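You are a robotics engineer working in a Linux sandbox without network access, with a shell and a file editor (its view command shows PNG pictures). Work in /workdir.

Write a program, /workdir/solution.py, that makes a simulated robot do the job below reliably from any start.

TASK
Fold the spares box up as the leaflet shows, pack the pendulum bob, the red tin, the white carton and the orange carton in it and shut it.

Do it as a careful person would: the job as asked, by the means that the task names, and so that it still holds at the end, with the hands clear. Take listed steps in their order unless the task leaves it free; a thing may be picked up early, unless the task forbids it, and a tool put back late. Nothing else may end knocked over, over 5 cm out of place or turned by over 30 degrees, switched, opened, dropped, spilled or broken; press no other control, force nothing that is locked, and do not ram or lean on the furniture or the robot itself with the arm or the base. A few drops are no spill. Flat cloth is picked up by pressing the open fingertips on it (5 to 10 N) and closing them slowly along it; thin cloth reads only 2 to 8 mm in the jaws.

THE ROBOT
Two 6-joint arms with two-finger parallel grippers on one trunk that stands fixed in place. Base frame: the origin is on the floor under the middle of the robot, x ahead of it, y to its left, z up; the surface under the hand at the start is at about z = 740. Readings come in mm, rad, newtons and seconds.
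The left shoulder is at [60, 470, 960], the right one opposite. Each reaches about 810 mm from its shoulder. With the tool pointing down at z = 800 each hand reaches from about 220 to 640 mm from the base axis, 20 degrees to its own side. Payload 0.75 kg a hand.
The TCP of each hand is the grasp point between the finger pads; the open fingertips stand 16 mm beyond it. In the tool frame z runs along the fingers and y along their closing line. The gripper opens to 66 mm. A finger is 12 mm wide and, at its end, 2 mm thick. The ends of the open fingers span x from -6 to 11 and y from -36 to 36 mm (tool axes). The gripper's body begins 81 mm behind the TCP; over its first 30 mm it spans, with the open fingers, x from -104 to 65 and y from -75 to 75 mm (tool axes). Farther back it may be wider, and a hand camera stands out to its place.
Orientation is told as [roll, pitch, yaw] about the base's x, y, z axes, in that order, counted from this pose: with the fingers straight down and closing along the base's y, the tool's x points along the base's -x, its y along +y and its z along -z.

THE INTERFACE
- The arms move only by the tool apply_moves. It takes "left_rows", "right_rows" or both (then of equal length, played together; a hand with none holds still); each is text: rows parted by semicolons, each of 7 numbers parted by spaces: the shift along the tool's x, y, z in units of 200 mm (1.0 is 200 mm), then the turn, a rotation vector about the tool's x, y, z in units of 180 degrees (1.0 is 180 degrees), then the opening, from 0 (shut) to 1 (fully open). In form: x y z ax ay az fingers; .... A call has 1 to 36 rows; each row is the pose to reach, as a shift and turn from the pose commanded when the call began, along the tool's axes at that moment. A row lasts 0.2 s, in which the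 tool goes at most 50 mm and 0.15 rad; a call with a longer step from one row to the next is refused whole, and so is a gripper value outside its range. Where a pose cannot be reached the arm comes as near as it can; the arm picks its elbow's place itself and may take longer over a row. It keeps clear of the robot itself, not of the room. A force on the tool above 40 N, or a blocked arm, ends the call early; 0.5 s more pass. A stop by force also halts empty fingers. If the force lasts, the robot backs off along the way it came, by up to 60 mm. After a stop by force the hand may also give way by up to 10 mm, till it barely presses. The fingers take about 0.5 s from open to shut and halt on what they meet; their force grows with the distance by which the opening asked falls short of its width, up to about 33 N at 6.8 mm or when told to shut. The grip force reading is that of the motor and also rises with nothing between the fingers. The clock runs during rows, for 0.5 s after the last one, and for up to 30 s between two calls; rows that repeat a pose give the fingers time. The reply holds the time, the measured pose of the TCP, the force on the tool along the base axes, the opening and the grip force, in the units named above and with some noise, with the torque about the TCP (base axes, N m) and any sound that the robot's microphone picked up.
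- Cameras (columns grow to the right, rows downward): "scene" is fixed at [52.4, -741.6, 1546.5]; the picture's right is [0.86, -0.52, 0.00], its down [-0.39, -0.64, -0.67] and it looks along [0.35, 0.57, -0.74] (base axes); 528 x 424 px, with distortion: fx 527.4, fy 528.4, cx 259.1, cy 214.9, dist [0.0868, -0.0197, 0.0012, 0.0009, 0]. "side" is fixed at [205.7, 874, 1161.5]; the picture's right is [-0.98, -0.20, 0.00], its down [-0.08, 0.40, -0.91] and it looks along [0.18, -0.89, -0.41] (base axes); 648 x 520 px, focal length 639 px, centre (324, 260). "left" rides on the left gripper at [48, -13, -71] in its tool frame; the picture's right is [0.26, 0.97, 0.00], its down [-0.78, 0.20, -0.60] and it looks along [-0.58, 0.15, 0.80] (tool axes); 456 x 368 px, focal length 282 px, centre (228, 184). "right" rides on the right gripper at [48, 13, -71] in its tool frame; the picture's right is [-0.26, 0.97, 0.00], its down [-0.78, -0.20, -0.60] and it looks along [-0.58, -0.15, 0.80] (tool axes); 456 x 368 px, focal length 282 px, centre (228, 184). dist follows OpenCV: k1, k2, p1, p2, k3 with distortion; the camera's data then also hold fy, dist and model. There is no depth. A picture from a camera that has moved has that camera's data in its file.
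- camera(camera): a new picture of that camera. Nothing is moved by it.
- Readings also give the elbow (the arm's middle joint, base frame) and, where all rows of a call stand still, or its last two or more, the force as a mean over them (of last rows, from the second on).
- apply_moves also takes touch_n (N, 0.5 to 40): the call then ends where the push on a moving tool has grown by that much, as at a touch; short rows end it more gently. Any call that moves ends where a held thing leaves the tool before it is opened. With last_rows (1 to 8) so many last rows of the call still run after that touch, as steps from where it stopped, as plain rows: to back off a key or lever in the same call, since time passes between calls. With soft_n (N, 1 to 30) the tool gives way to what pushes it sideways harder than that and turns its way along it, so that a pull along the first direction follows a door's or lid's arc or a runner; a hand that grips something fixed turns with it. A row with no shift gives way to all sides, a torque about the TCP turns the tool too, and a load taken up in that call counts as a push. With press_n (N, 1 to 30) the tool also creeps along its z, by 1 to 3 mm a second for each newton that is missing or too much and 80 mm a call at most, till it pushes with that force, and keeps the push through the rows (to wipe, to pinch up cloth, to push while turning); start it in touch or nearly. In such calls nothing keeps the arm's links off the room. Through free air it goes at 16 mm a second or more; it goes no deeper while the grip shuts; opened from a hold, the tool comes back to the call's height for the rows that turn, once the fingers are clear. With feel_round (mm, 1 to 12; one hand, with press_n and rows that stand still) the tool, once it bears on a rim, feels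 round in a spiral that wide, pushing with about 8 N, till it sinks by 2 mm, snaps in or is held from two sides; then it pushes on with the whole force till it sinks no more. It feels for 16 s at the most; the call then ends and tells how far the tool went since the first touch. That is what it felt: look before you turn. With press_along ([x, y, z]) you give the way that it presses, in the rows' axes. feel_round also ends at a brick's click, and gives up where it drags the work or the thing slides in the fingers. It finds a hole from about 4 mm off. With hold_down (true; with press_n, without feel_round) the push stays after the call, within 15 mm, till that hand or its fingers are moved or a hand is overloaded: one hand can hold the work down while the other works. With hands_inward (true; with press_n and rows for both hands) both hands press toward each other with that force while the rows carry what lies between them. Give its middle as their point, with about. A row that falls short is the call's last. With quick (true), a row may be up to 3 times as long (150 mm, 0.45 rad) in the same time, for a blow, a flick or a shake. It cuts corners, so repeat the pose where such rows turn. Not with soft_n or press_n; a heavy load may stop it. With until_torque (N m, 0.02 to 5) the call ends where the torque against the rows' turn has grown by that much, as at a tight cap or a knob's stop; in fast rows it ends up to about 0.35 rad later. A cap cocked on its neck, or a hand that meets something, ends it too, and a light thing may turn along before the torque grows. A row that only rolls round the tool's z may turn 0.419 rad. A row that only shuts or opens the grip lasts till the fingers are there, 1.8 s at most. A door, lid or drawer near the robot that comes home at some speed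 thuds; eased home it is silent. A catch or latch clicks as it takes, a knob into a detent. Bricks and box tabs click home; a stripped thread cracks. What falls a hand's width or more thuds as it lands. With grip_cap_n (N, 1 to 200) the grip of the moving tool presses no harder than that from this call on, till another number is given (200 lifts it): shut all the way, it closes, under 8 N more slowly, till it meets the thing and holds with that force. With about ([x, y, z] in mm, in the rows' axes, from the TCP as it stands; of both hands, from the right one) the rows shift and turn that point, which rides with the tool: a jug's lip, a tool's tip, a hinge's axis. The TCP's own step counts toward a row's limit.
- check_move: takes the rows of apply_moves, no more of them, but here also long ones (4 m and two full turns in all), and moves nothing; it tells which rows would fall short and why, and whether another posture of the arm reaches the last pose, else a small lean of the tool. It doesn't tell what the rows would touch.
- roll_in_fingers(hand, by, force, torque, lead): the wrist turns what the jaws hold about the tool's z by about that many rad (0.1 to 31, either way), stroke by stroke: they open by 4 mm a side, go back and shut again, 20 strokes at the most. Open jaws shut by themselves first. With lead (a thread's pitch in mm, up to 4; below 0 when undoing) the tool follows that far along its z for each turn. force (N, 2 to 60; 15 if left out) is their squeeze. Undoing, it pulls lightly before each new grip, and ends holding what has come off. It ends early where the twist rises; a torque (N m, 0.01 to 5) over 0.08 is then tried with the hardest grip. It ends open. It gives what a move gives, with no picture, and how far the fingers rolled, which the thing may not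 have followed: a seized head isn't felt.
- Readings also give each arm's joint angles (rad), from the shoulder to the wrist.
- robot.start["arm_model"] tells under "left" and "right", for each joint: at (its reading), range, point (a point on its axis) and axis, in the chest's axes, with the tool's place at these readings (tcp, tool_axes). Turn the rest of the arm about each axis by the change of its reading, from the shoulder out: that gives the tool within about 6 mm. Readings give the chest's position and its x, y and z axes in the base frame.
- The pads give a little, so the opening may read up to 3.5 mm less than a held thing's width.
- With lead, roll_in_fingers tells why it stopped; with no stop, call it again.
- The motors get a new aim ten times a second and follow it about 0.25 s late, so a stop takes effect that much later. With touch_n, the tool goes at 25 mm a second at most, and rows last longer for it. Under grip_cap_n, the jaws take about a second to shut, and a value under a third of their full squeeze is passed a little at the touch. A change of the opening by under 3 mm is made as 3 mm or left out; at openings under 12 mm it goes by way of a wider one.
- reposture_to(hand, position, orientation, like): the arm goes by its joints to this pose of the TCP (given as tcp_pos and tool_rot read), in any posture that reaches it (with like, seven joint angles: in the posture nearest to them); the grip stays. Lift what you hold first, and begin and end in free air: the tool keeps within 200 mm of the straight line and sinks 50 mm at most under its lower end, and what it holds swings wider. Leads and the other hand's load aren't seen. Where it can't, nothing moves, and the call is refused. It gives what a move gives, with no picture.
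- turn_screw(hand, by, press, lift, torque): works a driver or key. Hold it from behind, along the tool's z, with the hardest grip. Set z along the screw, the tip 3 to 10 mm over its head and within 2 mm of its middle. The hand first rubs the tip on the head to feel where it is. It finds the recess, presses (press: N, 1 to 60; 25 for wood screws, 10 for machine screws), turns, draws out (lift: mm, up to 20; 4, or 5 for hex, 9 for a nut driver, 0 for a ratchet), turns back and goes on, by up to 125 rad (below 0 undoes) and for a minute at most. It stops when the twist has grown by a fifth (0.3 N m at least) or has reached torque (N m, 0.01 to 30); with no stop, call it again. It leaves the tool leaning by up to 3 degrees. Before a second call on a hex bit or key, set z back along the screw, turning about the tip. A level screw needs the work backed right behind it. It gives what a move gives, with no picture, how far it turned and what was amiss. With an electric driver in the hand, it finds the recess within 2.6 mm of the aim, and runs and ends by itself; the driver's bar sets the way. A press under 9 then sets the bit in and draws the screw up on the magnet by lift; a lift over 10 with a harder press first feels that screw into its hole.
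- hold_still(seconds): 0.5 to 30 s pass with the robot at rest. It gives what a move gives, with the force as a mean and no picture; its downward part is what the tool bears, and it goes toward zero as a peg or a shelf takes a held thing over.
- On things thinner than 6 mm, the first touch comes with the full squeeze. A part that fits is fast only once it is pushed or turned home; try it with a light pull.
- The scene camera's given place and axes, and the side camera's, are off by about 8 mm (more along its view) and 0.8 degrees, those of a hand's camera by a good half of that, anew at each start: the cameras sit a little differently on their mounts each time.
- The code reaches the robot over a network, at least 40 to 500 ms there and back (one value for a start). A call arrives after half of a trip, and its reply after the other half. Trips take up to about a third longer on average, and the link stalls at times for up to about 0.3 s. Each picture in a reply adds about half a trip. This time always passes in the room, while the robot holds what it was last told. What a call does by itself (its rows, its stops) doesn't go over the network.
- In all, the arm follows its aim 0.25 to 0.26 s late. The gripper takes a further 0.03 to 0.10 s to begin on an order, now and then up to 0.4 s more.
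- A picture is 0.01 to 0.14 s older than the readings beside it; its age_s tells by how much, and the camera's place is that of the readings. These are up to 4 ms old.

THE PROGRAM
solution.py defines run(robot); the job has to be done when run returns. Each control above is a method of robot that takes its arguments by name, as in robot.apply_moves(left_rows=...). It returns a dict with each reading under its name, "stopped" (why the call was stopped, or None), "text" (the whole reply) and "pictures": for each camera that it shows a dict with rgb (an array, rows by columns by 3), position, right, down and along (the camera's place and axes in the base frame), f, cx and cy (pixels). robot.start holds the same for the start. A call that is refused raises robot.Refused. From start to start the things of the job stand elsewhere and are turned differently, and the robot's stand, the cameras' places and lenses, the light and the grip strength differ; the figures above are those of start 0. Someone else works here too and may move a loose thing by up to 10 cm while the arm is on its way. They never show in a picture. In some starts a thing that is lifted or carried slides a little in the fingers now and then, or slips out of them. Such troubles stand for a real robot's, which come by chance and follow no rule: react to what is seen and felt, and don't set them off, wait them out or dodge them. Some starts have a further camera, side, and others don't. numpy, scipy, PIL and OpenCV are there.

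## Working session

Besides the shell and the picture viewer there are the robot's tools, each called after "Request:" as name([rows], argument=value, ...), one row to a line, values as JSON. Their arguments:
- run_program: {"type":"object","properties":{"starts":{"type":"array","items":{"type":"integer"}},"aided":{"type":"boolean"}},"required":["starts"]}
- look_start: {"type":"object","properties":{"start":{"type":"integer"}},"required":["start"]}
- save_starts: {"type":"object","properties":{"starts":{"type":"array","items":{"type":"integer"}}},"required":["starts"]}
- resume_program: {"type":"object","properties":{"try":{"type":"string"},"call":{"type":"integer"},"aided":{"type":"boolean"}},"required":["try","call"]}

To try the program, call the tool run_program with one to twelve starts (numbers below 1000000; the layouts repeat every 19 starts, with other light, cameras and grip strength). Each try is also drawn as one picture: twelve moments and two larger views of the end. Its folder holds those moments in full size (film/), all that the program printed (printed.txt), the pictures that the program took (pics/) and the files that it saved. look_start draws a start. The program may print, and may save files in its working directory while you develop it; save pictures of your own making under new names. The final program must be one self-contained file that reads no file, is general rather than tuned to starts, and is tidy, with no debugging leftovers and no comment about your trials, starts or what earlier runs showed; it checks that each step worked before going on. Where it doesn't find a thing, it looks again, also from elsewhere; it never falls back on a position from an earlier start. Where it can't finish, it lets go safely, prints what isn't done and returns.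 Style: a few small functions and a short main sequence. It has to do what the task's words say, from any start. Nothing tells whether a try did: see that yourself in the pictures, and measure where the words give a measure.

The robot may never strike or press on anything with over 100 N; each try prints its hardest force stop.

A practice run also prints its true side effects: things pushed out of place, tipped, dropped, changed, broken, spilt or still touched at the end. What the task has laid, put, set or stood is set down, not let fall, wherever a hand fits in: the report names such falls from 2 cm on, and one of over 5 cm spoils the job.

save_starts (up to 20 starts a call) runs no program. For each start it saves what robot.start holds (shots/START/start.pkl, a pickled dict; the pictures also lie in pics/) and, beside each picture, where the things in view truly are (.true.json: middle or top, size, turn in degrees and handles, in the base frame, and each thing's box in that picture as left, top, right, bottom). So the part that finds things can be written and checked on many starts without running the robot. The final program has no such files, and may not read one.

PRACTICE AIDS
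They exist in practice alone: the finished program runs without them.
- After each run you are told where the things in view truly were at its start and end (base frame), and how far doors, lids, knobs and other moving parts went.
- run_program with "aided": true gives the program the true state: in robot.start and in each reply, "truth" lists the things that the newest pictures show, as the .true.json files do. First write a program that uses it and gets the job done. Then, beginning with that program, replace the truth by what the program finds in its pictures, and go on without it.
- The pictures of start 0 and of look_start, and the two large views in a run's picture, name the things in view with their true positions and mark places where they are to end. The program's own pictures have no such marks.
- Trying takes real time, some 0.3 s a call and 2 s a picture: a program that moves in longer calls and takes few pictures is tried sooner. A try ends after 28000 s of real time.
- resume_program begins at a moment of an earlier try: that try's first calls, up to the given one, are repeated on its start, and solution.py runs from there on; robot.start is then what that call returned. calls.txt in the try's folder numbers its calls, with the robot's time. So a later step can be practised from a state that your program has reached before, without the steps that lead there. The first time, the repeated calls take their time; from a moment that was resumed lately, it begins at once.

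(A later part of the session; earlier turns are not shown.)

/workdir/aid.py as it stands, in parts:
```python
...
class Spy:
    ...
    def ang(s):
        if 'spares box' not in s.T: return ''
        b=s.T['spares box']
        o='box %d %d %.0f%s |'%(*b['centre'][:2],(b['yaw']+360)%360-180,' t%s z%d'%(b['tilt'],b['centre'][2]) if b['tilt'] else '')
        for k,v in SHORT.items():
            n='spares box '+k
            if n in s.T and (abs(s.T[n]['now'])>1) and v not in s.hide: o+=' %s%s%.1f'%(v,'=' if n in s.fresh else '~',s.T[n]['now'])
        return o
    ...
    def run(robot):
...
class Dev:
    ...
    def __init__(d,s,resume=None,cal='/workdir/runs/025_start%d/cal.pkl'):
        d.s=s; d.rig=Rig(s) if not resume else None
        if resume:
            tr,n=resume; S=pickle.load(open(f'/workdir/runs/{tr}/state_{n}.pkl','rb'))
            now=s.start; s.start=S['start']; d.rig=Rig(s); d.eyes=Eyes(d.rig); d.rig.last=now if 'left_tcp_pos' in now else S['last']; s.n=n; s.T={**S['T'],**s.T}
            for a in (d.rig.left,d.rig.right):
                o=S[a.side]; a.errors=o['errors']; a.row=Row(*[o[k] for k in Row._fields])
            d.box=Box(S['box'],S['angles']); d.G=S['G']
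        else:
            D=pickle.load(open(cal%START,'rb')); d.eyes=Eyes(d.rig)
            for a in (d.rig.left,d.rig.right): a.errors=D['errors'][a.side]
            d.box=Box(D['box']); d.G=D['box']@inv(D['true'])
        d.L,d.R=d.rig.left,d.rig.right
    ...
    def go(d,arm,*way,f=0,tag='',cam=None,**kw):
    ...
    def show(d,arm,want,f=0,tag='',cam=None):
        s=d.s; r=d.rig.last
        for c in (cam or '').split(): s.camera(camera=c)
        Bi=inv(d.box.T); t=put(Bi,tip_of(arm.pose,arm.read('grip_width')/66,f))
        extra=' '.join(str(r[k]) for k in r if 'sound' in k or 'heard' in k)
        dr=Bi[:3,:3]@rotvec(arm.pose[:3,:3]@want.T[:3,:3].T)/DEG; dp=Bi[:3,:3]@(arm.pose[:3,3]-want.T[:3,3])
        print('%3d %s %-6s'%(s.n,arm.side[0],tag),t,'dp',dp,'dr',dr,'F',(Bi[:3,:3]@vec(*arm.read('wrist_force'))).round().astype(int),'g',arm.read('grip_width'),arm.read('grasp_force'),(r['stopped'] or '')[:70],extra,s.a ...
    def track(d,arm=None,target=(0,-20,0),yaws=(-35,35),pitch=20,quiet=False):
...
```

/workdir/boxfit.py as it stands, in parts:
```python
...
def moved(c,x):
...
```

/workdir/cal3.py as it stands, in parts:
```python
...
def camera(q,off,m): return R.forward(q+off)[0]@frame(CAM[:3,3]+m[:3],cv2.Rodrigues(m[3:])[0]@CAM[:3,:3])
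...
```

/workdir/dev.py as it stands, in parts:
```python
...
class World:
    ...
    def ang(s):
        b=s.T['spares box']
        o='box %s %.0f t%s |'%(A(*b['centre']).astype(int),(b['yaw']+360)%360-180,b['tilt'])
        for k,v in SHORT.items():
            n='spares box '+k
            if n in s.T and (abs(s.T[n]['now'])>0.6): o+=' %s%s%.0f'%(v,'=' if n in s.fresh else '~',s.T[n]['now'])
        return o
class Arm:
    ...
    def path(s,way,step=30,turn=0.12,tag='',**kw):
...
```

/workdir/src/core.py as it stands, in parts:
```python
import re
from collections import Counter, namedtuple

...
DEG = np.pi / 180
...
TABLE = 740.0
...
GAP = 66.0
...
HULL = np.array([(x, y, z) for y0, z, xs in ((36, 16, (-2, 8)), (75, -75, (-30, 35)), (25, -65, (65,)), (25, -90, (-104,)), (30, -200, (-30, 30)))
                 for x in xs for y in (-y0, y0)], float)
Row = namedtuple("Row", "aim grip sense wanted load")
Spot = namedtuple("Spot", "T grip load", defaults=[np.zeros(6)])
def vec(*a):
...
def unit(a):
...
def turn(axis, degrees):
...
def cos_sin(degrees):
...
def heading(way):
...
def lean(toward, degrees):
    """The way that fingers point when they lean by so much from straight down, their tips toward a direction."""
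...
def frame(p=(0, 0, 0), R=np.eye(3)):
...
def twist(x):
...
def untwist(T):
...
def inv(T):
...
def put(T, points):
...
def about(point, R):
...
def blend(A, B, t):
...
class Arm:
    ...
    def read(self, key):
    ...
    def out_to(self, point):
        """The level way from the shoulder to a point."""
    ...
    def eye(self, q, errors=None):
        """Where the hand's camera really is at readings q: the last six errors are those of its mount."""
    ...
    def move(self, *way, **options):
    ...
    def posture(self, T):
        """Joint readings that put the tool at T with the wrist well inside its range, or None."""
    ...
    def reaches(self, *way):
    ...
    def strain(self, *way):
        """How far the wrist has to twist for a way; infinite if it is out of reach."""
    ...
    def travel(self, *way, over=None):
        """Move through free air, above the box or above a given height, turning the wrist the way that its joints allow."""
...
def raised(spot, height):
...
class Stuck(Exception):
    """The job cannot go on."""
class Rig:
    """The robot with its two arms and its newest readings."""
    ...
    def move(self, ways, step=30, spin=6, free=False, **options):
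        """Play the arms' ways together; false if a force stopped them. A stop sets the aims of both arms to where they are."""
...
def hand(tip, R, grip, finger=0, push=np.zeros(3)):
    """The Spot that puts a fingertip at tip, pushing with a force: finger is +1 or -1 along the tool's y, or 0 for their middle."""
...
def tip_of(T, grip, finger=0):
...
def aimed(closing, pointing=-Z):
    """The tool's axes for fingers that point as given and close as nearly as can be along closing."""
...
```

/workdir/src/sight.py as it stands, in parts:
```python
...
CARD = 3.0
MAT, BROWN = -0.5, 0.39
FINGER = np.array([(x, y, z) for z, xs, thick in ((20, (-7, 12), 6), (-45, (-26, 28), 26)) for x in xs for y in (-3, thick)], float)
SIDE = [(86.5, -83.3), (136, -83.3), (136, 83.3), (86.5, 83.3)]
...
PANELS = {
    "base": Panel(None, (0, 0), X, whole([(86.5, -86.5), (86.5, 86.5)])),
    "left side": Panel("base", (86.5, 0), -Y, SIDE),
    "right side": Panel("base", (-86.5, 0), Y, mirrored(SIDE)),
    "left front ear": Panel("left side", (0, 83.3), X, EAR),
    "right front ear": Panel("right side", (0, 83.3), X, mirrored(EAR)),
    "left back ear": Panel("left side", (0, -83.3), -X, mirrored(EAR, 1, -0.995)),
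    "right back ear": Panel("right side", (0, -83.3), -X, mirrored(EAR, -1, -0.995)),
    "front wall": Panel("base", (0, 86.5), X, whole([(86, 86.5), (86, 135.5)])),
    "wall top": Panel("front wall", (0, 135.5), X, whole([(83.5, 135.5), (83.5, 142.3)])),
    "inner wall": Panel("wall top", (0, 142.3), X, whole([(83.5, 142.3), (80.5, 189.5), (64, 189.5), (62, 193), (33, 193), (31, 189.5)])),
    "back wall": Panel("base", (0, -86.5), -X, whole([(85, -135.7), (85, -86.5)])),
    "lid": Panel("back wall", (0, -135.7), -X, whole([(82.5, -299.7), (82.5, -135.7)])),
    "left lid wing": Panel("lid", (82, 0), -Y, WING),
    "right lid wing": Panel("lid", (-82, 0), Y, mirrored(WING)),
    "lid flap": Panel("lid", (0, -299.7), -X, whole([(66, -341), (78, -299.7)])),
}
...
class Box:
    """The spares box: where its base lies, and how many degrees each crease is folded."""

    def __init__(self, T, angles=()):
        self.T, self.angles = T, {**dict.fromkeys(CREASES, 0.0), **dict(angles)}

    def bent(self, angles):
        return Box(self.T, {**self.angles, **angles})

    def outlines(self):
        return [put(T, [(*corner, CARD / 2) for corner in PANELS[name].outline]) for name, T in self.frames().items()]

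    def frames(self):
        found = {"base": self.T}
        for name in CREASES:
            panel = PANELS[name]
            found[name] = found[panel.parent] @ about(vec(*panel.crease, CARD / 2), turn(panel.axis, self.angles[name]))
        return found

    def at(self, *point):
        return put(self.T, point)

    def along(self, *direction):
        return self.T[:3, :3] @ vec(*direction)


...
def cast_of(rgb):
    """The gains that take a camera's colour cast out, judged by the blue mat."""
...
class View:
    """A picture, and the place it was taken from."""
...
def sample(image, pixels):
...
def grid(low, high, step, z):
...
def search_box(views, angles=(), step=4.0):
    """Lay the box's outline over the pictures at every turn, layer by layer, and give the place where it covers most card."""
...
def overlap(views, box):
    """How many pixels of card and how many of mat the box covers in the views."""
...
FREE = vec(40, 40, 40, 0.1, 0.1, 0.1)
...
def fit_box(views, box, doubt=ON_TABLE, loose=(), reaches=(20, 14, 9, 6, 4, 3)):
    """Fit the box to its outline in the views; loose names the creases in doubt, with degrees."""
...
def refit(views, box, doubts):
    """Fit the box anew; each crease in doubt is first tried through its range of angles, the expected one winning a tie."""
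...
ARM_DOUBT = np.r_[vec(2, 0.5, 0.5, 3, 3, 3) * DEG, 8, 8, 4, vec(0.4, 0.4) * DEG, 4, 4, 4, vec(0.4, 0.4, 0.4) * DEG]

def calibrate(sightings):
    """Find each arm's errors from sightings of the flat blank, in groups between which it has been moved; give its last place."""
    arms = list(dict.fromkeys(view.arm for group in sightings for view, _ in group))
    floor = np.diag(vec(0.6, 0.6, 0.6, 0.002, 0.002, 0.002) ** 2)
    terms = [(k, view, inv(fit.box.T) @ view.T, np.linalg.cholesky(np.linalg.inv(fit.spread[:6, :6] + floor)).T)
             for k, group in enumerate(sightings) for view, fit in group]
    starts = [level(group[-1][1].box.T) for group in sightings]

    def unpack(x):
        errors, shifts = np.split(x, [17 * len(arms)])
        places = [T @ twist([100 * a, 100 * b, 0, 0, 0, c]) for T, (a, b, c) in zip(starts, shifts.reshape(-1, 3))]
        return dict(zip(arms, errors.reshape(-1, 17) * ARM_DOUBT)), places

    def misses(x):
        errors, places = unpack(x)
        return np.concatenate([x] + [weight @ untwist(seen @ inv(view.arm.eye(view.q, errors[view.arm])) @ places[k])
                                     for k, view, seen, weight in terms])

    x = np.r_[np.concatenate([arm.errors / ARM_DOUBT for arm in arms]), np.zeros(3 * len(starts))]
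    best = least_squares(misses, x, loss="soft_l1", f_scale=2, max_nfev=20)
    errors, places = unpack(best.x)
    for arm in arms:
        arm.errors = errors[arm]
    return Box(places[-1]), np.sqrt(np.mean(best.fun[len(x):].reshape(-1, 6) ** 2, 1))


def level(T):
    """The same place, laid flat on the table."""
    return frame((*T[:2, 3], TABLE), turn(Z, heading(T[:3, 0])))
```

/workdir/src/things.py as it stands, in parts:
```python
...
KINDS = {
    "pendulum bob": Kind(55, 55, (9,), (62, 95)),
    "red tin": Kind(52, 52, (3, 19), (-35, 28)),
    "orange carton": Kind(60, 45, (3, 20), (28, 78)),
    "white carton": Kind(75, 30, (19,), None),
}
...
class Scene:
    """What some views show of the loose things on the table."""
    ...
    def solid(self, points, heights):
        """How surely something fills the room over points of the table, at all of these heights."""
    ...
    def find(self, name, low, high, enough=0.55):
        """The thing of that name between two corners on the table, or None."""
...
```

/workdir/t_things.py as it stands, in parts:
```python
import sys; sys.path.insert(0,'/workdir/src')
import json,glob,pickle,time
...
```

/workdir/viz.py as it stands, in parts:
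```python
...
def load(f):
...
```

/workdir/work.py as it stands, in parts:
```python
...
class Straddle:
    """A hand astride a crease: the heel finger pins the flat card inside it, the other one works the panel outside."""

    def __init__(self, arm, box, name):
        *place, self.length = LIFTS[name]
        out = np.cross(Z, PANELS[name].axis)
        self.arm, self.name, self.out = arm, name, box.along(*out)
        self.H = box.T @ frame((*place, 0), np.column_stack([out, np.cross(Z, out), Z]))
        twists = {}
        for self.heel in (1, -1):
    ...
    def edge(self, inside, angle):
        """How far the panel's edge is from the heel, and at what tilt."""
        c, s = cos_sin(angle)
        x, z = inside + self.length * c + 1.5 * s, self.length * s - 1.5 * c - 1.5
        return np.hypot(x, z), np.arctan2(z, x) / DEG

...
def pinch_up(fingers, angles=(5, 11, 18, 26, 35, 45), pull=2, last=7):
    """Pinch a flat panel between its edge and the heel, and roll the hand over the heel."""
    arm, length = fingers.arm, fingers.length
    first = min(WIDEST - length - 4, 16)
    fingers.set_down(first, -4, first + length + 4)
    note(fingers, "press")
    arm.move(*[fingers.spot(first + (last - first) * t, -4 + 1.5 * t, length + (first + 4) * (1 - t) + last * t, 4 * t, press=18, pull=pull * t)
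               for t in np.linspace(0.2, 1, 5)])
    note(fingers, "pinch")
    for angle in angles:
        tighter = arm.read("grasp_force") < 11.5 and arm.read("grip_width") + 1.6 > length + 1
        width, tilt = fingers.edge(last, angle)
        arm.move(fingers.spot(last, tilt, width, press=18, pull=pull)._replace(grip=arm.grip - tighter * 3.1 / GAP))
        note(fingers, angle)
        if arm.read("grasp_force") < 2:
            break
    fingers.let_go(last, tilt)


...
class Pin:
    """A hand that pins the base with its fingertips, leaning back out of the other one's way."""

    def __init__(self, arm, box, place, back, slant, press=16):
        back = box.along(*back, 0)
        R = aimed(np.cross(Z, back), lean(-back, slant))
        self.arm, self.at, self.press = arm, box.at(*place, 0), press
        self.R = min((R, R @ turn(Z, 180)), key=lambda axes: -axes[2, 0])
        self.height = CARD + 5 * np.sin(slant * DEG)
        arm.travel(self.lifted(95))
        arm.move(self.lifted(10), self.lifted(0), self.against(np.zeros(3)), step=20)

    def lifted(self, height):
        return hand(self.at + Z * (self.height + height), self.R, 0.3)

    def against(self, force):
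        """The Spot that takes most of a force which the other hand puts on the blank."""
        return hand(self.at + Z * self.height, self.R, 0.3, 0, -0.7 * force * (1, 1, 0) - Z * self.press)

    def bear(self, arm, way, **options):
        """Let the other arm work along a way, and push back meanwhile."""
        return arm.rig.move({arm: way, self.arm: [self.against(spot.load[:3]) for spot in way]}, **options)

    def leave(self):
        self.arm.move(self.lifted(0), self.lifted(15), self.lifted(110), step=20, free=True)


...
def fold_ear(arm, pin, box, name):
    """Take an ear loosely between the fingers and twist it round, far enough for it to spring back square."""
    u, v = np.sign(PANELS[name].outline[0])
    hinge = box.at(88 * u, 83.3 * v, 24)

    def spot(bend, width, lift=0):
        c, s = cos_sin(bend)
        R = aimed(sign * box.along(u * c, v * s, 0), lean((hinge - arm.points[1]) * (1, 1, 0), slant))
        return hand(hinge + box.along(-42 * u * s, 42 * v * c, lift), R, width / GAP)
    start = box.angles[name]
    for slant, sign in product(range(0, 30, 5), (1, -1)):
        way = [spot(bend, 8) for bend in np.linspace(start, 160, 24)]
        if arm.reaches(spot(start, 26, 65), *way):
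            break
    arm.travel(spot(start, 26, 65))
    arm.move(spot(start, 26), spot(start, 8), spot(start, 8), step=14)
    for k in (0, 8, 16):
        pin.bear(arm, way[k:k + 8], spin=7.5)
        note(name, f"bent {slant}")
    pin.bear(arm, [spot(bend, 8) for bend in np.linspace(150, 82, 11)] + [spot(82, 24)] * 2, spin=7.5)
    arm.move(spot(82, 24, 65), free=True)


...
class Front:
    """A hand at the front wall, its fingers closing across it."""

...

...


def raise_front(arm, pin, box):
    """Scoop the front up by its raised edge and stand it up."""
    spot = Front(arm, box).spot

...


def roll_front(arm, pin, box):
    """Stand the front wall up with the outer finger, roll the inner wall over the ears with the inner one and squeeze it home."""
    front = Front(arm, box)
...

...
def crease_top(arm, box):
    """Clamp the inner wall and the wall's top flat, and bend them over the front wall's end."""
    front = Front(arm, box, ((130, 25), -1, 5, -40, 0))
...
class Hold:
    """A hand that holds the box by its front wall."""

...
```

View /workdir/v/a.png

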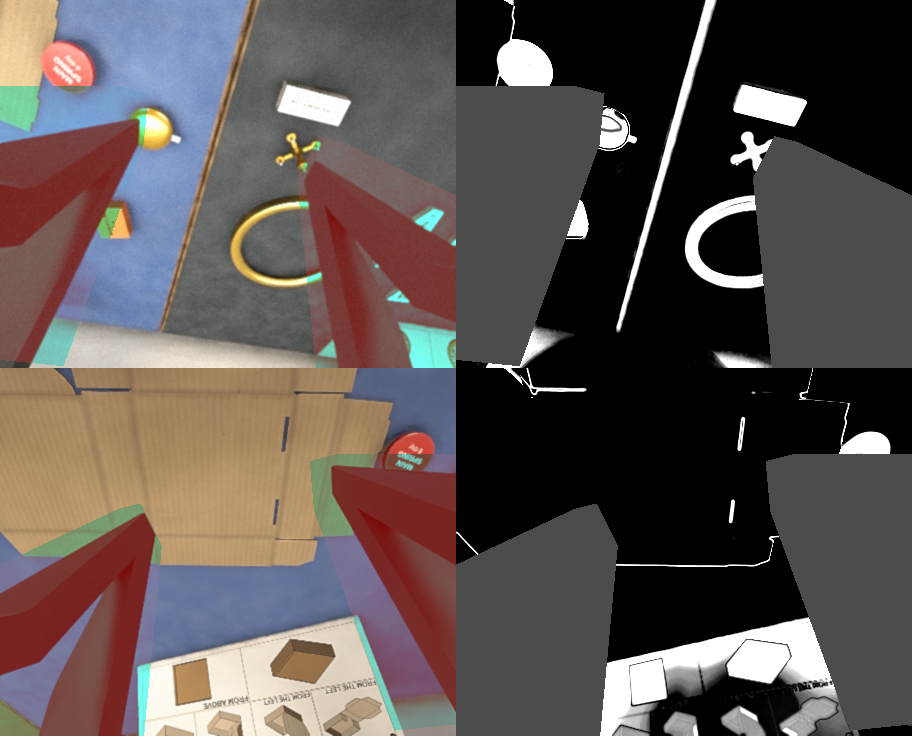

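```bash
cd /workdir/src; sed -i 's/(-45, (-26, 28), 26)/(-45, (-26, 19), 24)/' sight.py
cat > look.py <<'E'
from things import *

REST = {"left": vec(320, 400, 960), "right": vec(300, -570, 980)}
HANDY = {"left": vec(340, 260, 950), "right": vec(340, -400, 950)}
TURNS = [(-70, 10, -20), (-60, -10, 25), (-25, 30, 0), (-10, -15, -30), (10, -15, 30), (25, 30, 0), (60, -10, -25), (70, 10, 20)]


def rest(arm):
    arm.travel(Spot(frame(REST[arm.side], aimed(Y)), 0))


class Job:
    """The robot, its cameras, and what it knows of the box."""

    def __init__(self, robot):
        self.rig = Rig(robot)
        self.left, self.right = self.rig.left, self.rig.right
        self.gains = {name: cast_of(picture["rgb"]) for name, picture in robot.start["pictures"].items()}
        self.box = None

    def view(self, name):
        return View(self.rig.robot.camera(camera=name)["pictures"][name], self.gains[name], getattr(self.rig, name, None))

    def look(self, arm, target, turns, distance=330, above=13):
        """Views of a target with the wrist at each yaw, pitch and roll; it lies some degrees above the fingers' side of the picture."""
        views, sight = [], arm.mount[:3, :3] @ turn(X, above) @ Z
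        for yaw, pitch, roll in turns:
            R = turn(Z, heading(arm.out_to(target)) + yaw) @ turn(Y, pitch) @ turn(X, roll) @ aimed(Y)
            wish = np.clip(target - R @ (sight * distance + arm.mount[:3, 3]), (280, -999, self.rig.headroom + 30), (470, 999, 1150))
            spots = (Spot(frame(wish + retreat * (HANDY[arm.side] - wish), R), 0) for retreat in np.arange(0, 0.8, 0.08))
            spot = next(filter(arm.reaches, spots), None)
            if spot:
                arm.travel(spot)
                views.append(self.view(arm.side))
        return views

    def know(self, box):
        self.box = box
        self.rig.headroom = max(np.vstack(box.outlines())[:, 2].max() + 50, TABLE + 100)

    def see(self, arm, v, doubts=()):
        """Look at the box about v and bring its place and creases up to date; doubts gives creases' least, likely and greatest angles."""
        doubts = dict(doubts)
        self.know(self.box.bent({name: angles[1] for name, angles in doubts.items()}))
        box, views = self.box, []
        for turns in ([(-35, 12, 0), (35, 12, 0)], [(0, 25, 0), (60, 5, 15)], [(-60, 5, -15), (0, -10, 0)]):
            views = views[-1:] + self.look(arm, box.at(0, v, 20), turns)
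            for lost in (False, True):
                box = search_box(views, self.box.angles) if lost else box
                fit = refit(views, box, {name: angles[::2] for name, angles in doubts.items()})
                card, mat = overlap(views, fit.box)
                note("see", fit, card, mat, lost)
                if sum(fit.matched.values()) > 90 and mat < 0.025 * card:
                    return self.know(Box(level(fit.box.T), fit.box.angles))
        raise Stuck("the box is not to be seen as it should be")


def calibrate_arms(job):
    """Find the flat blank and learn from it how far the arms' readings are off."""
    views = [job.view("scene"), job.view("right")]
    rest(job.left)
    job.know(search_box(views + job.look(job.right, vec(400, -280, TABLE), [(-30, 10, 0), (30, 10, 0)], 400)))
    for _ in range(3):
        sightings = []
        for arm, v in ((job.right, -40), (job.left, 20)):
            fits = [(view, fit_box([view], search_box([view]), FREE)) for view in job.look(arm, job.box.at(0, v, 0), TURNS, 310, 5)]
            sightings += [(view, fit) for view, fit in fits if sum(fit.matched.values()) > 100]
            rest(arm)
        if min(sum(view.arm is arm for view, _ in sightings) for arm in (job.left, job.right)) >= 4:
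            box, misses = calibrate(sightings)
            job.know(box)
            note("calibrated", misses)
            if np.percentile(misses, 80) < 2:
                return
    raise Stuck("the flat blank is not to be found")
E
python3 - <<'E'
s=open('sight.py').read()
a=s.index('def calibrate('); b=s.index('def level')
s=s[:a]+'''def calibrate(sightings):
    """Find each arm's errors from views of the flat blank and their fits; give the blank, and by how much each view disagrees."""
    arms = list(dict.fromkeys(view.arm for view, _ in sightings))
    floor = np.diag(vec(0.6, 0.6, 0.6, 0.002, 0.002, 0.002) ** 2)
    terms = [(view, inv(fit.box.T) @ view.T, np.linalg.cholesky(np.linalg.inv(fit.spread[:6, :6] + floor)).T) for view, fit in sightings]
    start = level(sightings[0][1].box.T)

    def unpack(x):
        return dict(zip(arms, x[:-3].reshape(-1, 17) * ARM_DOUBT)), start @ twist([100 * x[-3], 100 * x[-2], 0, 0, 0, x[-1]])

    def misses(x):
        errors, place = unpack(x)
        return np.concatenate([x] + [weight @ untwist(seen @ inv(view.arm.eye(view.q, errors[view.arm])) @ place) for view, seen, weight in terms])

    best = least_squares(misses, np.zeros(17 * len(arms) + 3), loss="soft_l1", f_scale=2, max_nfev=20)
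    errors, place = unpack(best.x)
    for arm in arms:
        arm.errors = errors[arm]
    return Box(place), np.sqrt(np.mean(best.fun[len(best.x):].reshape(-1, 6) ** 2, 1))


'''+s[b:]
open('sight.py','w').write(s)
E
cat > carry.py <<'E'
from look import *

EVERYWHERE = (vec(190, -330, 0), vec(780, 620, 0))
SURVEY = [("left", (440, 90)), ("left", (400, 400)), ("right", (560, -90))]
PARKING = (vec(305, 250, 0), vec(520, 600, 0))
MIDDLE = (vec(305, 20, 0), vec(520, 250, 0))
CELLS = {"orange carton": (-32, -46), "white carton": (42, -36), "pendulum bob": (-33, 25), "red tin": (34, 35)}
Grasp = namedtuple("Grasp", "arm thing R width cost")


def survey(job):
    """What lies on the table."""
    views = []
    for side, place in SURVEY:
        arm = getattr(job.rig, side)
        views += job.look(arm, vec(*place, TABLE), [(-40, 5, 0), (40, 5, 0)], 380)
        rest(arm)
    return Scene(views, job.box)


def locate(job, name, scene):
    """Where a thing lies; if it is not in the scene, look again."""
    thing = scene.find(name, *EVERYWHERE)
    for place in product((330, 560), (-150, 150, 420)):
        if thing:
            return thing
        arm = job.left if place[1] > 0 else job.right
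        thing = Scene(job.look(arm, vec(*place, TABLE), [(-60, 15, 0), (0, 20, 0), (60, 15, 0)]), job.box).find(name, *EVERYWHERE)
        rest(arm)
    if not thing:
        raise Stuck(f"the {name} is not to be found")
    return thing


def look_closely(job, arm, thing):
    scene = Scene(job.look(arm, thing.place, [(-45, 15, 0), (45, 15, 0)], 250), job.box)
    return scene.find(thing.name, thing.place - 130, thing.place + 130)


class Room:
    """How far each place on the table is from anything other than the thing to be moved."""

    def __init__(self, scene, box, thing):
        self.points = grid(*EVERYWHERE, 4, TABLE)
        taken = np.uint8(~(scene.solid(self.points, (12,)) < 0.4))
        kind, local = KINDS[thing.name], (self.points - thing.place) @ turn(Z, thing.yaw)
        taken[(abs(local[..., 0]) < kind.length / 2 + 14) & (abs(local[..., 1]) < kind.width / 2 + 9)] = 0
        self.to_things = 4 * cv2.distanceTransform(1 - taken, cv2.DIST_L2, 5)
        for outline in box.outlines():
            cv2.fillPoly(taken, [np.int32((outline - EVERYWHERE[0])[:, :2] / 4)], 1)
        self.to_any = 4 * cv2.distanceTransform(1 - taken, cv2.DIST_L2, 5)

    def crowding(self, spot):
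        """By how many mm the fingertips and the hand's low parts come too near to things."""
        body = put(spot.T, HULL[4:])
        tips = [tip_of(spot.T, spot.grip, finger) for finger in (1, -1)]
        points = np.vstack([tips, body[body[:, 2] < TABLE + 58]])
        free = np.nan_to_num(sample(self.to_things, (points[None, :, :2] - EVERYWHERE[0][:2]) / 4)[0], nan=99)
        return np.maximum(np.where(np.arange(len(points)) < 2, 12, 25) - free, 0).sum()

    def places(self, low, high):
        """Free places between two corners, the ones near the first corner first."""
        points, free = self.points[::5, ::5].reshape(-1, 3), self.to_any[::5, ::5].ravel()
        good = (free > 48) & np.all((points[:, :2] > low[:2]) & (points[:, :2] < high[:2]), 1)
        cost = np.linalg.norm((points - low)[:, :2] * (1, 0.5), axis=1) + 6 * np.maximum(66 - free, 0)
        return points[good][np.argsort(cost[good])]


def at_thing(place, R, opening, lift=0):
    """The Spot that has the fingertips astride a thing."""
    return hand(place + Z * (4.5 + lift) + 4.5 * R[:, 2] * (1, 1, 0), R, min(opening / GAP, 1))


def grasps(arm, thing, room, slants=range(0, 41, 10), square=False):
    """The ways in which an arm can take a thing, the best first."""
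    kind = KINDS[thing.name]
    if kind.length > kind.width:
        ways = [(90, kind.width, 0)] + ([] if square else [(75, kind.width, 12), (105, kind.width, 12), (0, kind.length, 35)])
    else:
        ways = [(angle, kind.width, abs(angle - 90) / 6) for angle in (range(45, 136, 15) if "bob" in thing.name else range(0, 180, 15))]
    found = []
    for (angle, width, cost), slant, flip, side in product(ways, slants, (1, -1), (1, -1)):
        closing = turn(Z, thing.yaw + angle) @ X
        R = aimed(flip * closing, lean(side * np.cross(Z, closing), slant))
        spot = at_thing(thing.place, R, width + 20)
        cost += slant + 3 * room.crowding(spot) + 2 * max(abs(heading(-R[:, 0] @ turn(Z, heading(arm.out_to(thing.place))))) / 20 - 3, 0)
        found.append(Grasp(arm, thing, R, width, cost))
    for grasp in sorted(found, key=lambda grasp: grasp.cost):
        if arm.reaches(*[at_thing(thing.place + unit(arm.out_to(thing.place)) * 8, grasp.R, GAP, lift) for lift in (0, 70)]):
            yield grasp


def holds(grasp):
    return abs(grasp.arm.width - grasp.width + 1) < 5.5 and grasp.arm.read("grasp_force") > 3


def carry(grasp, place, yaw, height):
    """Take a thing, carry it at a height, turn it by yaw and set it down at a place; false if it was missed or lost."""
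    arm, start, wide = grasp.arm, grasp.thing.place, grasp.width + 20
    arm.travel(at_thing(start, grasp.R, wide, 70))
    arm.move(*[at_thing(start, grasp.R, wide)] * 2, *[at_thing(start, grasp.R, 0)] * 4, step=14)
    note("grasp", arm)
    here, R = start, grasp.R
    if holds(grasp):
        arm.move(at_thing(start, R, 0, height), step=20, free=True)
    if holds(grasp):
        here, R = place, turn(Z, yaw) @ R
        arm.travel(at_thing(place, R, 0, height), over=0)
    done = holds(grasp)
    if done:
        arm.move(*[at_thing(place, R, 0, 0.5)] * 2, step=10)
        done = holds(grasp)
        note("set", arm)
    loose = Spot(arm.pose, min((grasp.width + 9) / GAP, 1))
    arm.move(loose, loose, loose, at_thing(here, R, loose.grip * GAP, 80), step=20, free=True)
    return done


def set_aside(job, scene, thing):
    """Carry a thing to the left hand's side of the table, or nearer to it if that hand cannot take it upright."""
    room = Room(scene, job.box, thing)
    best = [next(grasps(arm, thing, room), None) for arm in (job.left, job.right)]
    if not any(best):
        raise Stuck(f"the {thing.name} is out of reach")
    arm = min(filter(None, best), key=lambda grasp: grasp.cost + 25 * (grasp.arm is job.right)).arm
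    thing = look_closely(job, arm, thing)
    for grasp in grasps(arm, thing, room) if thing else ():
        upright = arm is job.left and grasp.R[2, 2] < -0.9
        for place in room.places(*(PARKING if upright else MIDDLE))[:40]:
            yaw = heading(arm.out_to(place) @ turn(Z, heading(arm.out_to(thing.place))))
            down = at_thing(place, turn(Z, yaw) @ grasp.R, grasp.width + 9)
            if room.crowding(down) == 0 and arm.reaches(down, raised(down, TABLE + 100)):
                note("aside", grasp, place)
                carry(grasp, place, yaw, 58)
                return rest(arm)
    rest(arm)


def clear_table(job):
    """Bring the things to be packed out of the way of the folding."""
    for _ in range(14):
        scene = survey(job)
        things = [locate(job, name, scene) for name in KINDS]
        astray = [thing for thing in things if thing.place[1] < PARKING[0][1] - 15 or thing.place[0] > PARKING[1][0] + 15]
        if not astray:
            return
        set_aside(job, scene, min(astray, key=lambda thing: np.linalg.norm(job.left.out_to(thing.place))))
    raise Stuck("the things could not be set aside")


def put_in(job, scene, thing):
    """Carry a thing to its cell in the box."""
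    arm, room = job.left, Room(scene, job.box, thing)
    thing = look_closely(job, arm, thing)
    place = job.box.at(*CELLS[thing.name], CARD) if thing else None
    for grasp in grasps(arm, thing, room, (0, 8, 16), square=True) if thing else ():
        for yaw in heading(job.box.along(1, 0, 0)) - heading(grasp.R[:, 1]) + vec(0, 180):
            down = at_thing(place, turn(Z, yaw) @ grasp.R, grasp.width + 9)
            if arm.strain(down, raised(down, TABLE + 105), down._replace(T=frame(unit(arm.out_to(place)) * 8) @ down.T)) < 2.4:
                note("pack", grasp, place)
                return carry(grasp, place, yaw, 68)
    return False


def packed(job):
    """The names of the things that lie in the box."""
    scene = Scene(job.look(job.left, job.box.at(0, 0, 20), [(-50, 15, 0), (0, 15, 0), (50, 15, 0)], 280), job.box)
    found = [scene.find(name, job.box.at(0, 0, 0) - 110, job.box.at(0, 0, 0) + 110, 0.4) for name in KINDS]
    return [thing.name for thing in found if thing and abs(put(inv(job.box.T), thing.place)[:2]).max() < 70]


def pack(job):
    inside = []
    for _ in range(10):
        missing = [name for name in CELLS if name not in inside]
        if not missing:
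            return rest(job.left)
        scene = survey(job)
        thing = locate(job, missing[0], scene)
        job.see(job.left, 0)
        if not put_in(job, scene, thing) and thing.place[1] < PARKING[0][1] - 15:
            set_aside(job, scene, thing)
        inside = packed(job)
    raise Stuck("not everything could be packed")
E
sed -i 's/^from collections import Counter, namedtuple/from collections import Counter, namedtuple\nfrom itertools import product/' core.py
cat > fold.py <<'E'
from carry import *

LIFTS = {"inner wall": (0, 142.3, 47.2), "left side": (86.5, -30, 49.5), "right side": (-86.5, -30, 49.5)}
WIDEST = GAP + 1.6
SKEW = -3
FAR_SIDE, NEAR_SIDE, BACK_EARS, FRONT, LID_UP, PACKING = (362, -170), (382, -170), (368, -172), (368, -100), (368, -55), (375, 0)


def slide(job, goal, place, opening):
    """Press two fingertips on a place of the box and slide it to a goal."""
    arm, box = job.right, job.box

    def spot(T, lift=0, push=np.zeros(3)):
        R = T[:3, :3] @ aimed(flip * Y, lean(X, slant))
        return hand(put(T, (*place, CARD + 1 + lift)), R, opening / GAP, 0, push)
    for slant, flip in product((12, 24, 36), (1, -1)):
        if arm.strain(spot(box.T, 80), spot(box.T), spot(goal), spot(goal, 80)) < 2.5:
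            break
    shift = put(goal, (*place, 0)) - box.at(*place, 0)
    pull = 6 * shift / max(np.linalg.norm(shift), 6)
    arm.travel(spot(box.T, 80))
    arm.move(spot(box.T, 10), spot(box.T), spot(box.T, 0, -13 * Z), step=20)
    arm.move(*[spot(blend(box.T, goal, t), 0, pull - 13 * Z) for t in np.linspace(0, 1, 12)], step=10, spin=3)
    arm.move(spot(goal), spot(goal, 12), spot(goal, 80), step=20, free=True)
    job.know(Box(goal, box.angles))


def place_box(job, place, square=False):
    """Slide the box to a working place; to square it as well, by the far back ear while that lies flat."""
    for _ in range(6):
        askew = SKEW - heading(job.box.along(1, 0, 0)) if square else 0
        if np.linalg.norm(job.box.T[:2, 3] - place) < 7 and abs(askew) < 3:
            return
        goal = frame((*place, TABLE), turn(Z, askew) @ job.box.T[:3, :3])
        slide(job, goal, *(((111, -112), 42) if abs(askew) > 2 else ((0, -10), 20)))
        job.see(job.right, -30)
    if np.linalg.norm(job.box.T[:2, 3] - place) > 15 or abs(askew) > 10:
        raise Stuck("the box could not be slid into reach")


class Straddle:
    """A hand astride a crease: the heel finger pins the flat card inside it, the other one works the panel outside."""

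    def __init__(self, arm, box, name):
        *place, self.length = LIFTS[name]
        out = np.cross(Z, PANELS[name].axis)
        self.arm, self.name, self.out = arm, name, box.along(*out)
        self.H = box.T @ frame((*place, 0), np.column_stack([out, np.cross(Z, out), Z]))
        strains = {}
        for self.heel in (1, -1):
            strains[self.heel] = arm.strain(self.spot(10, -4, 60), self.spot(10, 25, 60))
        self.heel = min(strains, key=strains.get)

    def axes(self, tilt):
        return aimed(-self.heel * self.out, lean(self.out, tilt))

    def spot(self, inside, tilt, width, squeeze=0, height=CARD, press=0, pull=0):
        push = -Z * press * np.interp(tilt, (20, 45), (1, 0.7)) - self.out * pull
        spot = hand(put(self.H, (-inside, 0, height)), self.axes(tilt), max(width - 1.6, 0) / GAP, self.heel, push)
        return spot._replace(grip=max(spot.grip - squeeze / GAP, 0))

    def edge(self, inside, angle):
        """How far the panel's edge is from the heel, and at what tilt."""
        c, s = cos_sin(angle)
        x, z = inside + self.length * c + 1.5 * s, self.length * s - 1.5 * c - 1.5
        return np.hypot(x, z), np.arctan2(z, x) / DEG


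def pinch_up(fingers, last):
    """Pinch a flat panel between its edge and the heel, which ends last mm inside the crease, and roll the hand over the heel."""
    arm, length, spot = fingers.arm, fingers.length, fingers.spot
    first = min(WIDEST - length - 4, 16)
    wide = first + length + 4
    arm.travel(spot(first, -4, wide, height=75))
    arm.move(spot(first, -4, wide, height=12), spot(first, -4, wide), spot(first, -4, wide, press=14), step=14)
    note("press", arm)
    arm.move(*[spot(first + (last - first) * t, -4 + 1.5 * t, wide + (length + last - wide) * t, 4 * t, press=18, pull=2 * t)
               for t in np.linspace(0.2, 1, 5)])
    note("pinch", arm)
    for angle in (5, 11, 18, 26, 35, 45):
        tighter = arm.read("grasp_force") < 11.5 and arm.width + 1.6 > length + 1
        width, tilt = fingers.edge(last, angle)
        arm.move(spot(last, tilt, width, press=18, pull=2)._replace(grip=arm.grip - tighter * 3.1 / GAP))
        note(f"roll {angle}", arm)
        if arm.read("grasp_force") < 2:
            break
    eased = [spot(last, tilt, arm.width + 1.6, height=height)._replace(grip=arm.grip) for height in (CARD, 6)]
    free = spot(last + 4, tilt, WIDEST, height=9)
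    arm.move(*eased, free, free, step=8)
    arm.move(free._replace(T=frame(Z * 55) @ free.T @ frame(-Z * 25)), free=True)


class Pin:
    """A hand that pins the base with its fingertips, leaning back out of the other one's way."""

    def __init__(self, arm, box, v, slant):
        back = box.along(0, 1 if arm.side == "left" else -1, 0)
        R = aimed(np.cross(Z, back), lean(-back, slant))
        self.arm, self.at = arm, box.at(0, v, CARD + 5 * np.sin(slant * DEG))
        self.R = max((R, R @ turn(Z, 180)), key=lambda axes: axes[2, 0])

    def __enter__(self):
        self.arm.travel(self.lifted(95))
        self.arm.move(self.lifted(10), self.lifted(0), self.against(np.zeros(3)), step=20)
        return self

    def __exit__(self, *_):
        self.arm.move(self.lifted(0), self.lifted(15), self.lifted(110), step=20, free=True)
        rest(self.arm)

    def lifted(self, height):
        return hand(self.at + Z * height, self.R, 0.3)

    def against(self, force):
        """The Spot that takes most of a force which the other hand puts on the blank."""
        return hand(self.at, self.R, 0.3, 0, -0.7 * force * (1, 1, 0) - Z * 16)

    def bear(self, arm, way, **options):
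        """Let the other arm work along a way, and push back meanwhile."""
        return arm.rig.move({arm: way, self.arm: [self.against(spot.load[:3]) for spot in way]}, **options)


def sweep(fingers, pin, angle, goal):
    """Push a raised side far over with the outer finger and keep it there, so that it springs back upright."""
    arm, length = fingers.arm, fingers.length

    def spot(bend, clear=0, lift=0, push=1):
        c, s = cos_sin(bend)
        lever = np.interp(bend, (angle, 100), (length, length - 12))
        x, z = (length if bend < 90 else lever) * c + 1.5 * s, max(length * s - 13, 2) if bend < 90 else lever * s + 1.5 - 1.5 * c
        force = push * fingers.H[:3, :3] @ vec(-6.5 * (s if bend > 90 else 1), 0, 6.5 * min(c, 0))
        return hand(put(fingers.H, (x + clear, 0, z + lift)), fingers.axes(0), np.interp(bend, (30, 80), (0.95, 0.5)), -fingers.heel, force)
    arm.travel(spot(angle, 7, 80, 0))
    arm.move(spot(angle, 7, 0, 0), spot(angle, 0, 0, 0), step=14)
    pin.bear(arm, [spot(bend) for bend in np.linspace(angle, goal, 21)])
    note("swept", arm)
    arm.rig.robot.hold_still(seconds=30)
    pin.bear(arm, [spot(bend, push=0) for bend in np.linspace(goal, 60, 8)])
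    arm.move(spot(60, 5, 60, 0), free=True)


def fold_side(job, name, place, goal):
    ears = {name.replace("side", end): (-12, 0, 12) for end in ("front ear", "back ear")}
    for _ in range(7):
        if job.box.angles[name] > 76:
            return
        if job.box.angles[name] < 16:
            place_box(job, place)
            pinch_up(Straddle(job.right, job.box, name), 7)
            job.see(job.right, -20, {name: (0, 24, 44)})
        else:
            with Pin(job.left, job.box, 60, 40) as pin:
                job.see(job.right, -60)
                sweep(Straddle(job.right, job.box, name), pin, job.box.angles[name], goal)
            job.see(job.right, -20, {name: (0, 84, 108), **ears})
    raise Stuck(f"the {name} is not folded up")


def twist_ear(arm, pin, box, name):
    """Take an ear loosely between the fingers and twist it round, far enough for it to spring back square."""
    u, v = np.sign(PANELS[name].outline[0])
    hinge, start = box.at(88 * u, 83.3 * v, 24), box.angles[name]

    def spot(bend, width, lift=0):
        c, s = cos_sin(bend)
        R = aimed(flip * box.along(u * c, v * s, 0), lean(arm.out_to(hinge), slant))
        return hand(hinge + box.along(-42 * u * s, 42 * v * c, lift), R, width / GAP)
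    for slant, flip in product(range(0, 30, 5), (1, -1)):
        way = [spot(bend, 8) for bend in np.linspace(start, 160, 24)]
        if arm.reaches(spot(start, 26, 65), *way) and abs(arm.posture(way[0].T)[5] - arm.posture(way[-1].T)[5]) < np.pi:
            break
    arm.travel(spot(start, 26, 65))
    arm.move(spot(start, 26), spot(start, 8), spot(start, 8), step=14)
    pin.bear(arm, way, spin=7.5)
    note("twisted", arm)
    pin.bear(arm, [spot(bend, 8) for bend in np.linspace(150, 82, 11)] + [spot(82, 24)] * 2, spin=7.5)
    arm.move(spot(82, 24, 65), free=True)


def fold_ears(job, end, arm, pin, v):
    """Fold both ears at one end of the box in."""
    with pin:
        job.see(arm, v)
        for name in (f"left {end} ear", f"right {end} ear"):
            for _ in range(3):
                if job.box.angles[name] < 55:
                    twist_ear(arm, pin, job.box, name)
                    job.see(arm, v, {name: (-10, 78, 78)})
            if job.box.angles[name] < 55:
                raise Stuck(f"the {name} is not folded in")


def lift_inner_wall(job):
    for _ in range(6):
        if job.box.angles["inner wall"] + job.box.angles["wall top"] > 9:
            return
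        place_box(job, BACK_EARS)
        pinch_up(Straddle(job.right, job.box, "inner wall"), 4)
        job.see(job.right, 60, {"inner wall": (0, 12, 32)})
    raise Stuck("the front could not be lifted")


def true_side(arm, pin, box, name):
    """Push a side that has sprung outward upright again with the shut fingers."""
    start, point = box.angles[name], (np.sign(PANELS[name].crease[0]) * 134, 45)
    out = arm.out_to(put(box.frames()[name], (*point, 0)))

    def spot(bend, clear=0, lift=0, push=0):
        T = box.bent({name: bend}).frames()[name]
        return hand(put(T, (*point, -8.5 - clear)) + R[:, 2] * 18 + Z * lift, R, 0, 0, T[:3, 2] * push)
    for slant, toward, yaw in product(range(0, 46, 9), (out, -X), (90, 120, 60, 150, 30, 180, 0)):
        R = aimed(turn(Z, yaw) @ out, lean(toward, slant))
        way = [spot(bend, push=1.5) for bend in np.linspace(start, 94, 5)]
        if arm.reaches(spot(start, 16, 60), spot(start, 16), *way[::2], spot(78, 0, 70)):
            break
    arm.travel(spot(start, 12, 60))
    arm.move(spot(start, 12), spot(start), step=20)
    pin.bear(arm, way)
    note("trued", arm)
    pin.bear(arm, [spot(bend) for bend in np.linspace(94, 78, 5)])
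    arm.move(spot(78, 2, 30), spot(78, 2, 70), free=True)


class Front:
    """A hand at the front wall, its fingers closing across it."""

    def __init__(self, arm, box, *trial):
        self.box, strains = box, {}
        for self.outer in (1, -1):
            strains[self.outer] = arm.strain(self.spot(*trial))
        self.outer = min(strains, key=strains.get)

    def spot(self, place, finger, width, slant, aside, push=(0, 0)):
        """The Spot with the outer (+1) or inner (-1) fingertip at a place, given as v and height."""
        v = self.box.along(0, 1, 0)
        R = aimed(self.outer * v, turn(v, -aside) @ lean(-v, slant))
        return hand(self.box.at(0, *place), R, max(width - 1.6, 0) / GAP, finger * self.outer, self.box.along(0, *push))


def scoop_front(arm, pin, box):
    """Scoop the front up by its raised edge and stand it up."""
    spot = Front(arm, box, (88, 85), 1, 36, 28, 15).spot

    def rising(bend, push=1):
        c, s = cos_sin(bend)
        push *= np.interp(bend, (15, 40, 90), (6, 4, 3))
        below = np.interp(bend, (5, 45), (8, 17))
        return spot((86.5 + 102 * c - below * np.interp(bend, (60, 90), (0.5, -0.1)), max(102 * s - below, 1)), 1, 36, 28, bend / 6, (-push, 0))
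    arm.travel(spot((195, 70), 1, 36, 28, 0))
    arm.move(spot((195, 10), 1, 36, 28, 0), spot((195, 1), 1, 36, 28, 0), spot((195, 1), 1, 36, 28, 0, (0, -1)), step=14)
    pin.bear(arm, [spot((185, 1), 1, 36, 28, 0, (-2, -1)), rising(5)], step=4)
    note("scoop", arm)
    pin.bear(arm, [rising(bend) for bend in (5, 5.5, 6, 7, 8, 9, 10.5, 12, *range(14, 97, 2))])
    note("up", arm)
    pin.bear(arm, [rising(bend, 0) for bend in range(90, 45, -8)])
    arm.move(spot((160, 125), 1, 36, 28, 8), free=True)


def crease_top(arm, box):
    """Clamp the inner wall and the wall's top flat, and bend them over the front wall's end."""
    front, start = Front(arm, box, (130, 25), -1, 5, -40, 0), box.angles["front wall"]
    low = min(start - 10, 25)

    def spot(bend, inside, width, tilt, lift=0, press=0):
        c, s = cos_sin(bend)
        return front.spot(vec(86.5, 1.5 + lift) + (49 - inside) * vec(c, s) + 1.5 * vec(-s, c), -1, width, -tilt, 0, (0, -press))
    arm.travel(spot(start, 10, 62, 5, 75))
    arm.move(spot(start, 10, 62, 5, 8), spot(start, 10, 62, 5), step=14)
    note("down", arm)
    arm.move(*[spot(start - 5 * t, 10 - 3 * t, 62 - 50 * t, 5, 0, 2) for t in np.linspace(0, 1, 10)])
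    note("narrow", arm)
    arm.move(*[spot(start - 5 + (low - start + 5) * t, 7 - 5 * t, 12 - 3 * t, 5 + 10 * t, 0, 4) for t in np.linspace(0, 1, 5)])
    arm.move(*[spot(low, 1.5, 4.6, 15, 0, 4)._replace(grip=0)] * 4)
    note("clamp", arm)
    arm.move(*[spot(low, 1.5, 4.6, tilt, 0, 5)._replace(grip=0) for tilt in (25, 35, 45)], spin=3)
    note("bent", arm)
    arm.rig.robot.hold_still(seconds=20)
    arm.move(spot(low + 5, 1.5, 4.6, 15)._replace(grip=0), spot(low + 5, 8, 30, 10, 5), spin=3)
    arm.move(spot(low + 5, 8, 30, 10, 90), free=True)


def roll_front(arm, pin, box):
    """Stand the front wall up with the outer finger, roll the inner wall over the ears with the inner one and squeeze it home."""
    front = Front(arm, box, (88, 85), 1, 36, 28, 15)
    spot = front.spot

    def rolling(bend, ahead):
        c, s = cos_sin(bend)
        v, z = vec(80, 53) + 36 * vec(-s, c) + 1.5 * vec(c, s)
        slant = np.interp(bend, (90, 130), (30, 0))
        return spot((v, z - ahead), -1, (88 - v) / cos_sin(slant)[0], slant, 15, (0, -6 * s))
    corner = 86.5 + 49 * cos_sin(box.angles["front wall"])[0]
    arm.travel(spot((corner + 16, 125), -1, 52, 35, 15))
    arm.move(spot((corner + 16, 66), -1, 52, 35, 15), step=14)
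    pin.bear(arm, [spot(place, -1, 52, 35, 15, (-3, -1)) for place in ((corner, 67), (90, 68), (75, 66), (62, 63), (46, 60), (46, 60))], step=4)
    note("stood", arm)
    bend, ahead = 90, 0
    for _ in range(14):
        height = put(inv(box.T), tip_of(arm.pose, arm.width / GAP, -front.outer))[2]
        reached = 90 + np.arcsin(np.clip((54 - height) / 36, 0, 1)) / DEG
        if height < 24:
            break
        ahead = np.clip(ahead + (3 if reached < bend - 4 else -1), 0, 14)
        bend = reached + 12
        pin.bear(arm, [rolling(bend, ahead)], step=5, spin=3)
        note("roll", arm)
    arm.move(*[spot((88, 20), 1, width, 0, 15, (0, -3)) for width in np.repeat(np.linspace(arm.grip * GAP, 0, 8), 2)])
    note("squeeze", arm)
    arm.move(spot((88, 20), 1, 0, 0, 15, (0, -15)), step=3)
    arm.move(spot((84, 20), 0, 10, 0, 15), spot((80, 20), 0, 40, 0, 15), spot((80, 20), 0, 40, 0, 15), step=3)
    note("release", arm)
    arm.move(spot((80, 110), 0, 60, 0, 15), free=True)


def fold_front(job):
    """Stand the front wall up and roll the inner wall in until its tabs click."""
    left, right, rolled = job.left, job.right, {"front wall": (0, 89, 89), "wall top": (0, 82, 82), "inner wall": (0, 98, 98)}
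    for _ in range(9):
        angles = job.box.angles
        if angles["front wall"] < 20 and angles["wall top"] < 40:
            lift_inner_wall(job)
            place_box(job, FRONT)
            with Pin(right, job.box, -35, 30) as pin:
                job.see(left, 90)
                scoop_front(left, pin, job.box)
            job.see(left, 90, {"front wall": (0, 41, 61), "inner wall": (0, 14, 34)})
        elif angles["wall top"] < 42:
            rest(left)
            place_box(job, FRONT)
            job.see(right, 90)
            crease_top(right, job.box)
            job.see(right, 90, {"front wall": (0, 32, 52), "wall top": (0, 57, 80), "inner wall": (0, 12, 40)})
        else:
            job.rig.sounds = ""
            with Pin(right, job.box, -35, 30) as pin:
                job.see(left, 90)
                for name in ("left side", "right side"):
                    if job.box.angles[name] < 80:
                        true_side(left, pin, job.box, name)
                        job.see(left, 90, {name: (70, 84, 94)})
                roll_front(left, pin, job.box)
            job.see(left, 60, rolled)
            if "click" in job.rig.sounds and job.box.angles["front wall"] > 80:
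                square = dict.fromkeys(["left side", "right side", "left front ear", "right front ear", "front wall"], 89.3)
                job.know(job.box.bent({**square, "wall top": 82, "inner wall": 97}))
                return rest(left)
    raise Stuck("the inner wall has not clicked home")
E
cat > lid.py <<'E'
from fold import *


class Hold:
    """A hand that holds the box by its front wall."""

    def __init__(self, arm, box, aside):
        v = box.along(0, 1, 0)
        self.arm, self.box = arm, box
        self.R = min((aimed(flip * v, turn(v, -aside) @ -Z) for flip in (1, -1)), key=lambda R: arm.strain(hand(box.at(0, 83, 12), R, 0.5)))

    def __enter__(self):
        self.arm.travel(self.spot(0.55, 85))
        self.arm.move(self.spot(0.55), self.spot(0.55), *[self.spot(0)] * 4, step=16)
        note("hold", self.arm)
        if not 5 < self.arm.width < 14:
            self.__exit__()
            raise Stuck("the front wall could not be gripped")
        return self

    def __exit__(self, *_):
        self.arm.move(self.spot(0), *[self.spot(0.55)] * 3, self.spot(0.55, 85), step=20, free=True)
        rest(self.arm)

    def spot(self, grip=0, lift=0, tilt=0, press=0):
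        spot = hand(self.box.at(0, 83, 12 + lift), self.R, grip, 0, -Z * press)
        return spot._replace(T=about(self.box.at(0, -86.5, 0), turn(self.box.along(1, 0, 0), tilt)) @ spot.T)

    def drag(self, place):
        self.box = Box(frame((*place, TABLE), self.box.T[:3, :3]), self.box.angles)
        self.arm.move(self.spot(), self.spot(press=8), step=10)


def raise_lid(job):
    """Tip the box onto its back and forward again, which leaves the back wall and the lid raised."""
    for _ in range(3):
        place_box(job, FRONT)
        with Hold(job.right, job.box, 10) as hold:
            job.right.move(*[hold.spot(tilt=tilt) for tilt in range(15, 91, 15)], spin=4)
            note("tipped", job.right)
            job.right.move(*[hold.spot(tilt=tilt) for tilt in range(75, -1, -15)], spin=5)
            job.know(job.box.bent({"back wall": 27, "lid": 10}))
        job.see(job.right, -120, {"back wall": (0, 27, 48), "lid": (0, 10, 32)})
        if job.box.angles["back wall"] + job.box.angles["lid"] > 28:
            return
    raise Stuck("the lid could not be raised")


def twist_tab(arm, box, name, point, slant, goal, rise):
    """Grip a wing or the flap at a point and twist it far round, so that it springs back square; the lid is let rise meanwhile."""
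    start = box.angles[name]

    def spot(bend, width, back=0, lift=0):
        up = rise * max(bend, 0) / goal
        T = box.bent({name: bend, "back wall": box.angles["back wall"] + up, "lid": box.angles["lid"] + 0.7 * up}).frames()[name]
        pointing = T[:3, :3] @ turn(Z, slant) @ Y
        return hand(put(T, (*point, CARD / 2)) - back * pointing + Z * lift, aimed(flip * T[:3, 2], pointing), width / GAP)
    for flip in (1, -1):
        way = [spot(bend, 0) for bend in np.linspace(start, goal, 24)]
        if arm.reaches(spot(start, 40, 50), *way):
            break
    arm.travel(spot(start, 40, 50, 40), spot(start, 40, 50))
    arm.move(spot(start, 40), *[spot(start, 0)] * 4, step=14)
    note("grip", arm)
    end = start
    if 0.8 < arm.width < 6:
        arm.move(*way, spin=7.5)
        note("twisted", arm)
        arm.rig.robot.hold_still(seconds=30)
        end = 0.55 * goal - 3
        arm.move(*[spot(bend, 0) for bend in np.linspace(goal - 7, end, 10)], spin=7.5)
    arm.move(*[spot(end, 26)] * 2, spin=7.5)
    arm.move(spot(end, 26, 50), free=True)


TABS = {"left lid wing": ((114, -268), 15, 165, 15), "right lid wing": ((-114, -268), -20, 165, 0), "lid flap": ((20, -324), -25, 142, -1.7)}


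def fold_tabs(job):
    """Fold the lid's wings and flap, and draw the box to where it is packed."""
    lid = {"back wall": (0, 27, 48), "lid": (0, 10, 32)}
    with Hold(job.left, job.box, 20) as hold:
        hold.drag(LID_UP)
        job.know(hold.box)
        job.see(job.right, -200)
        for name, (point, slant, goal, rise) in TABS.items():
            square = 0.55 * goal
            for _ in range(3):
                if job.box.angles[name] < square - 12:
                    twist_tab(job.right, job.box, name, point, slant, goal, rise)
                    job.see(job.right, -200, {name: (-10, square, 110), **lid})
            if job.box.angles[name] < square - 12:
                raise Stuck(f"the {name} is not folded")
        rest(job.right)
        hold.drag(PACKING)
        job.know(hold.box)
    job.see(job.left, 0)


class Lid:
    """Spots at which the right hand pushes the lid and the left one steadies the box or tucks the flap in."""

    def __init__(self, job):
        self.box, self.u, self.v = job.box, job.box.along(1, 0, 0), job.box.along(0, 1, 0)
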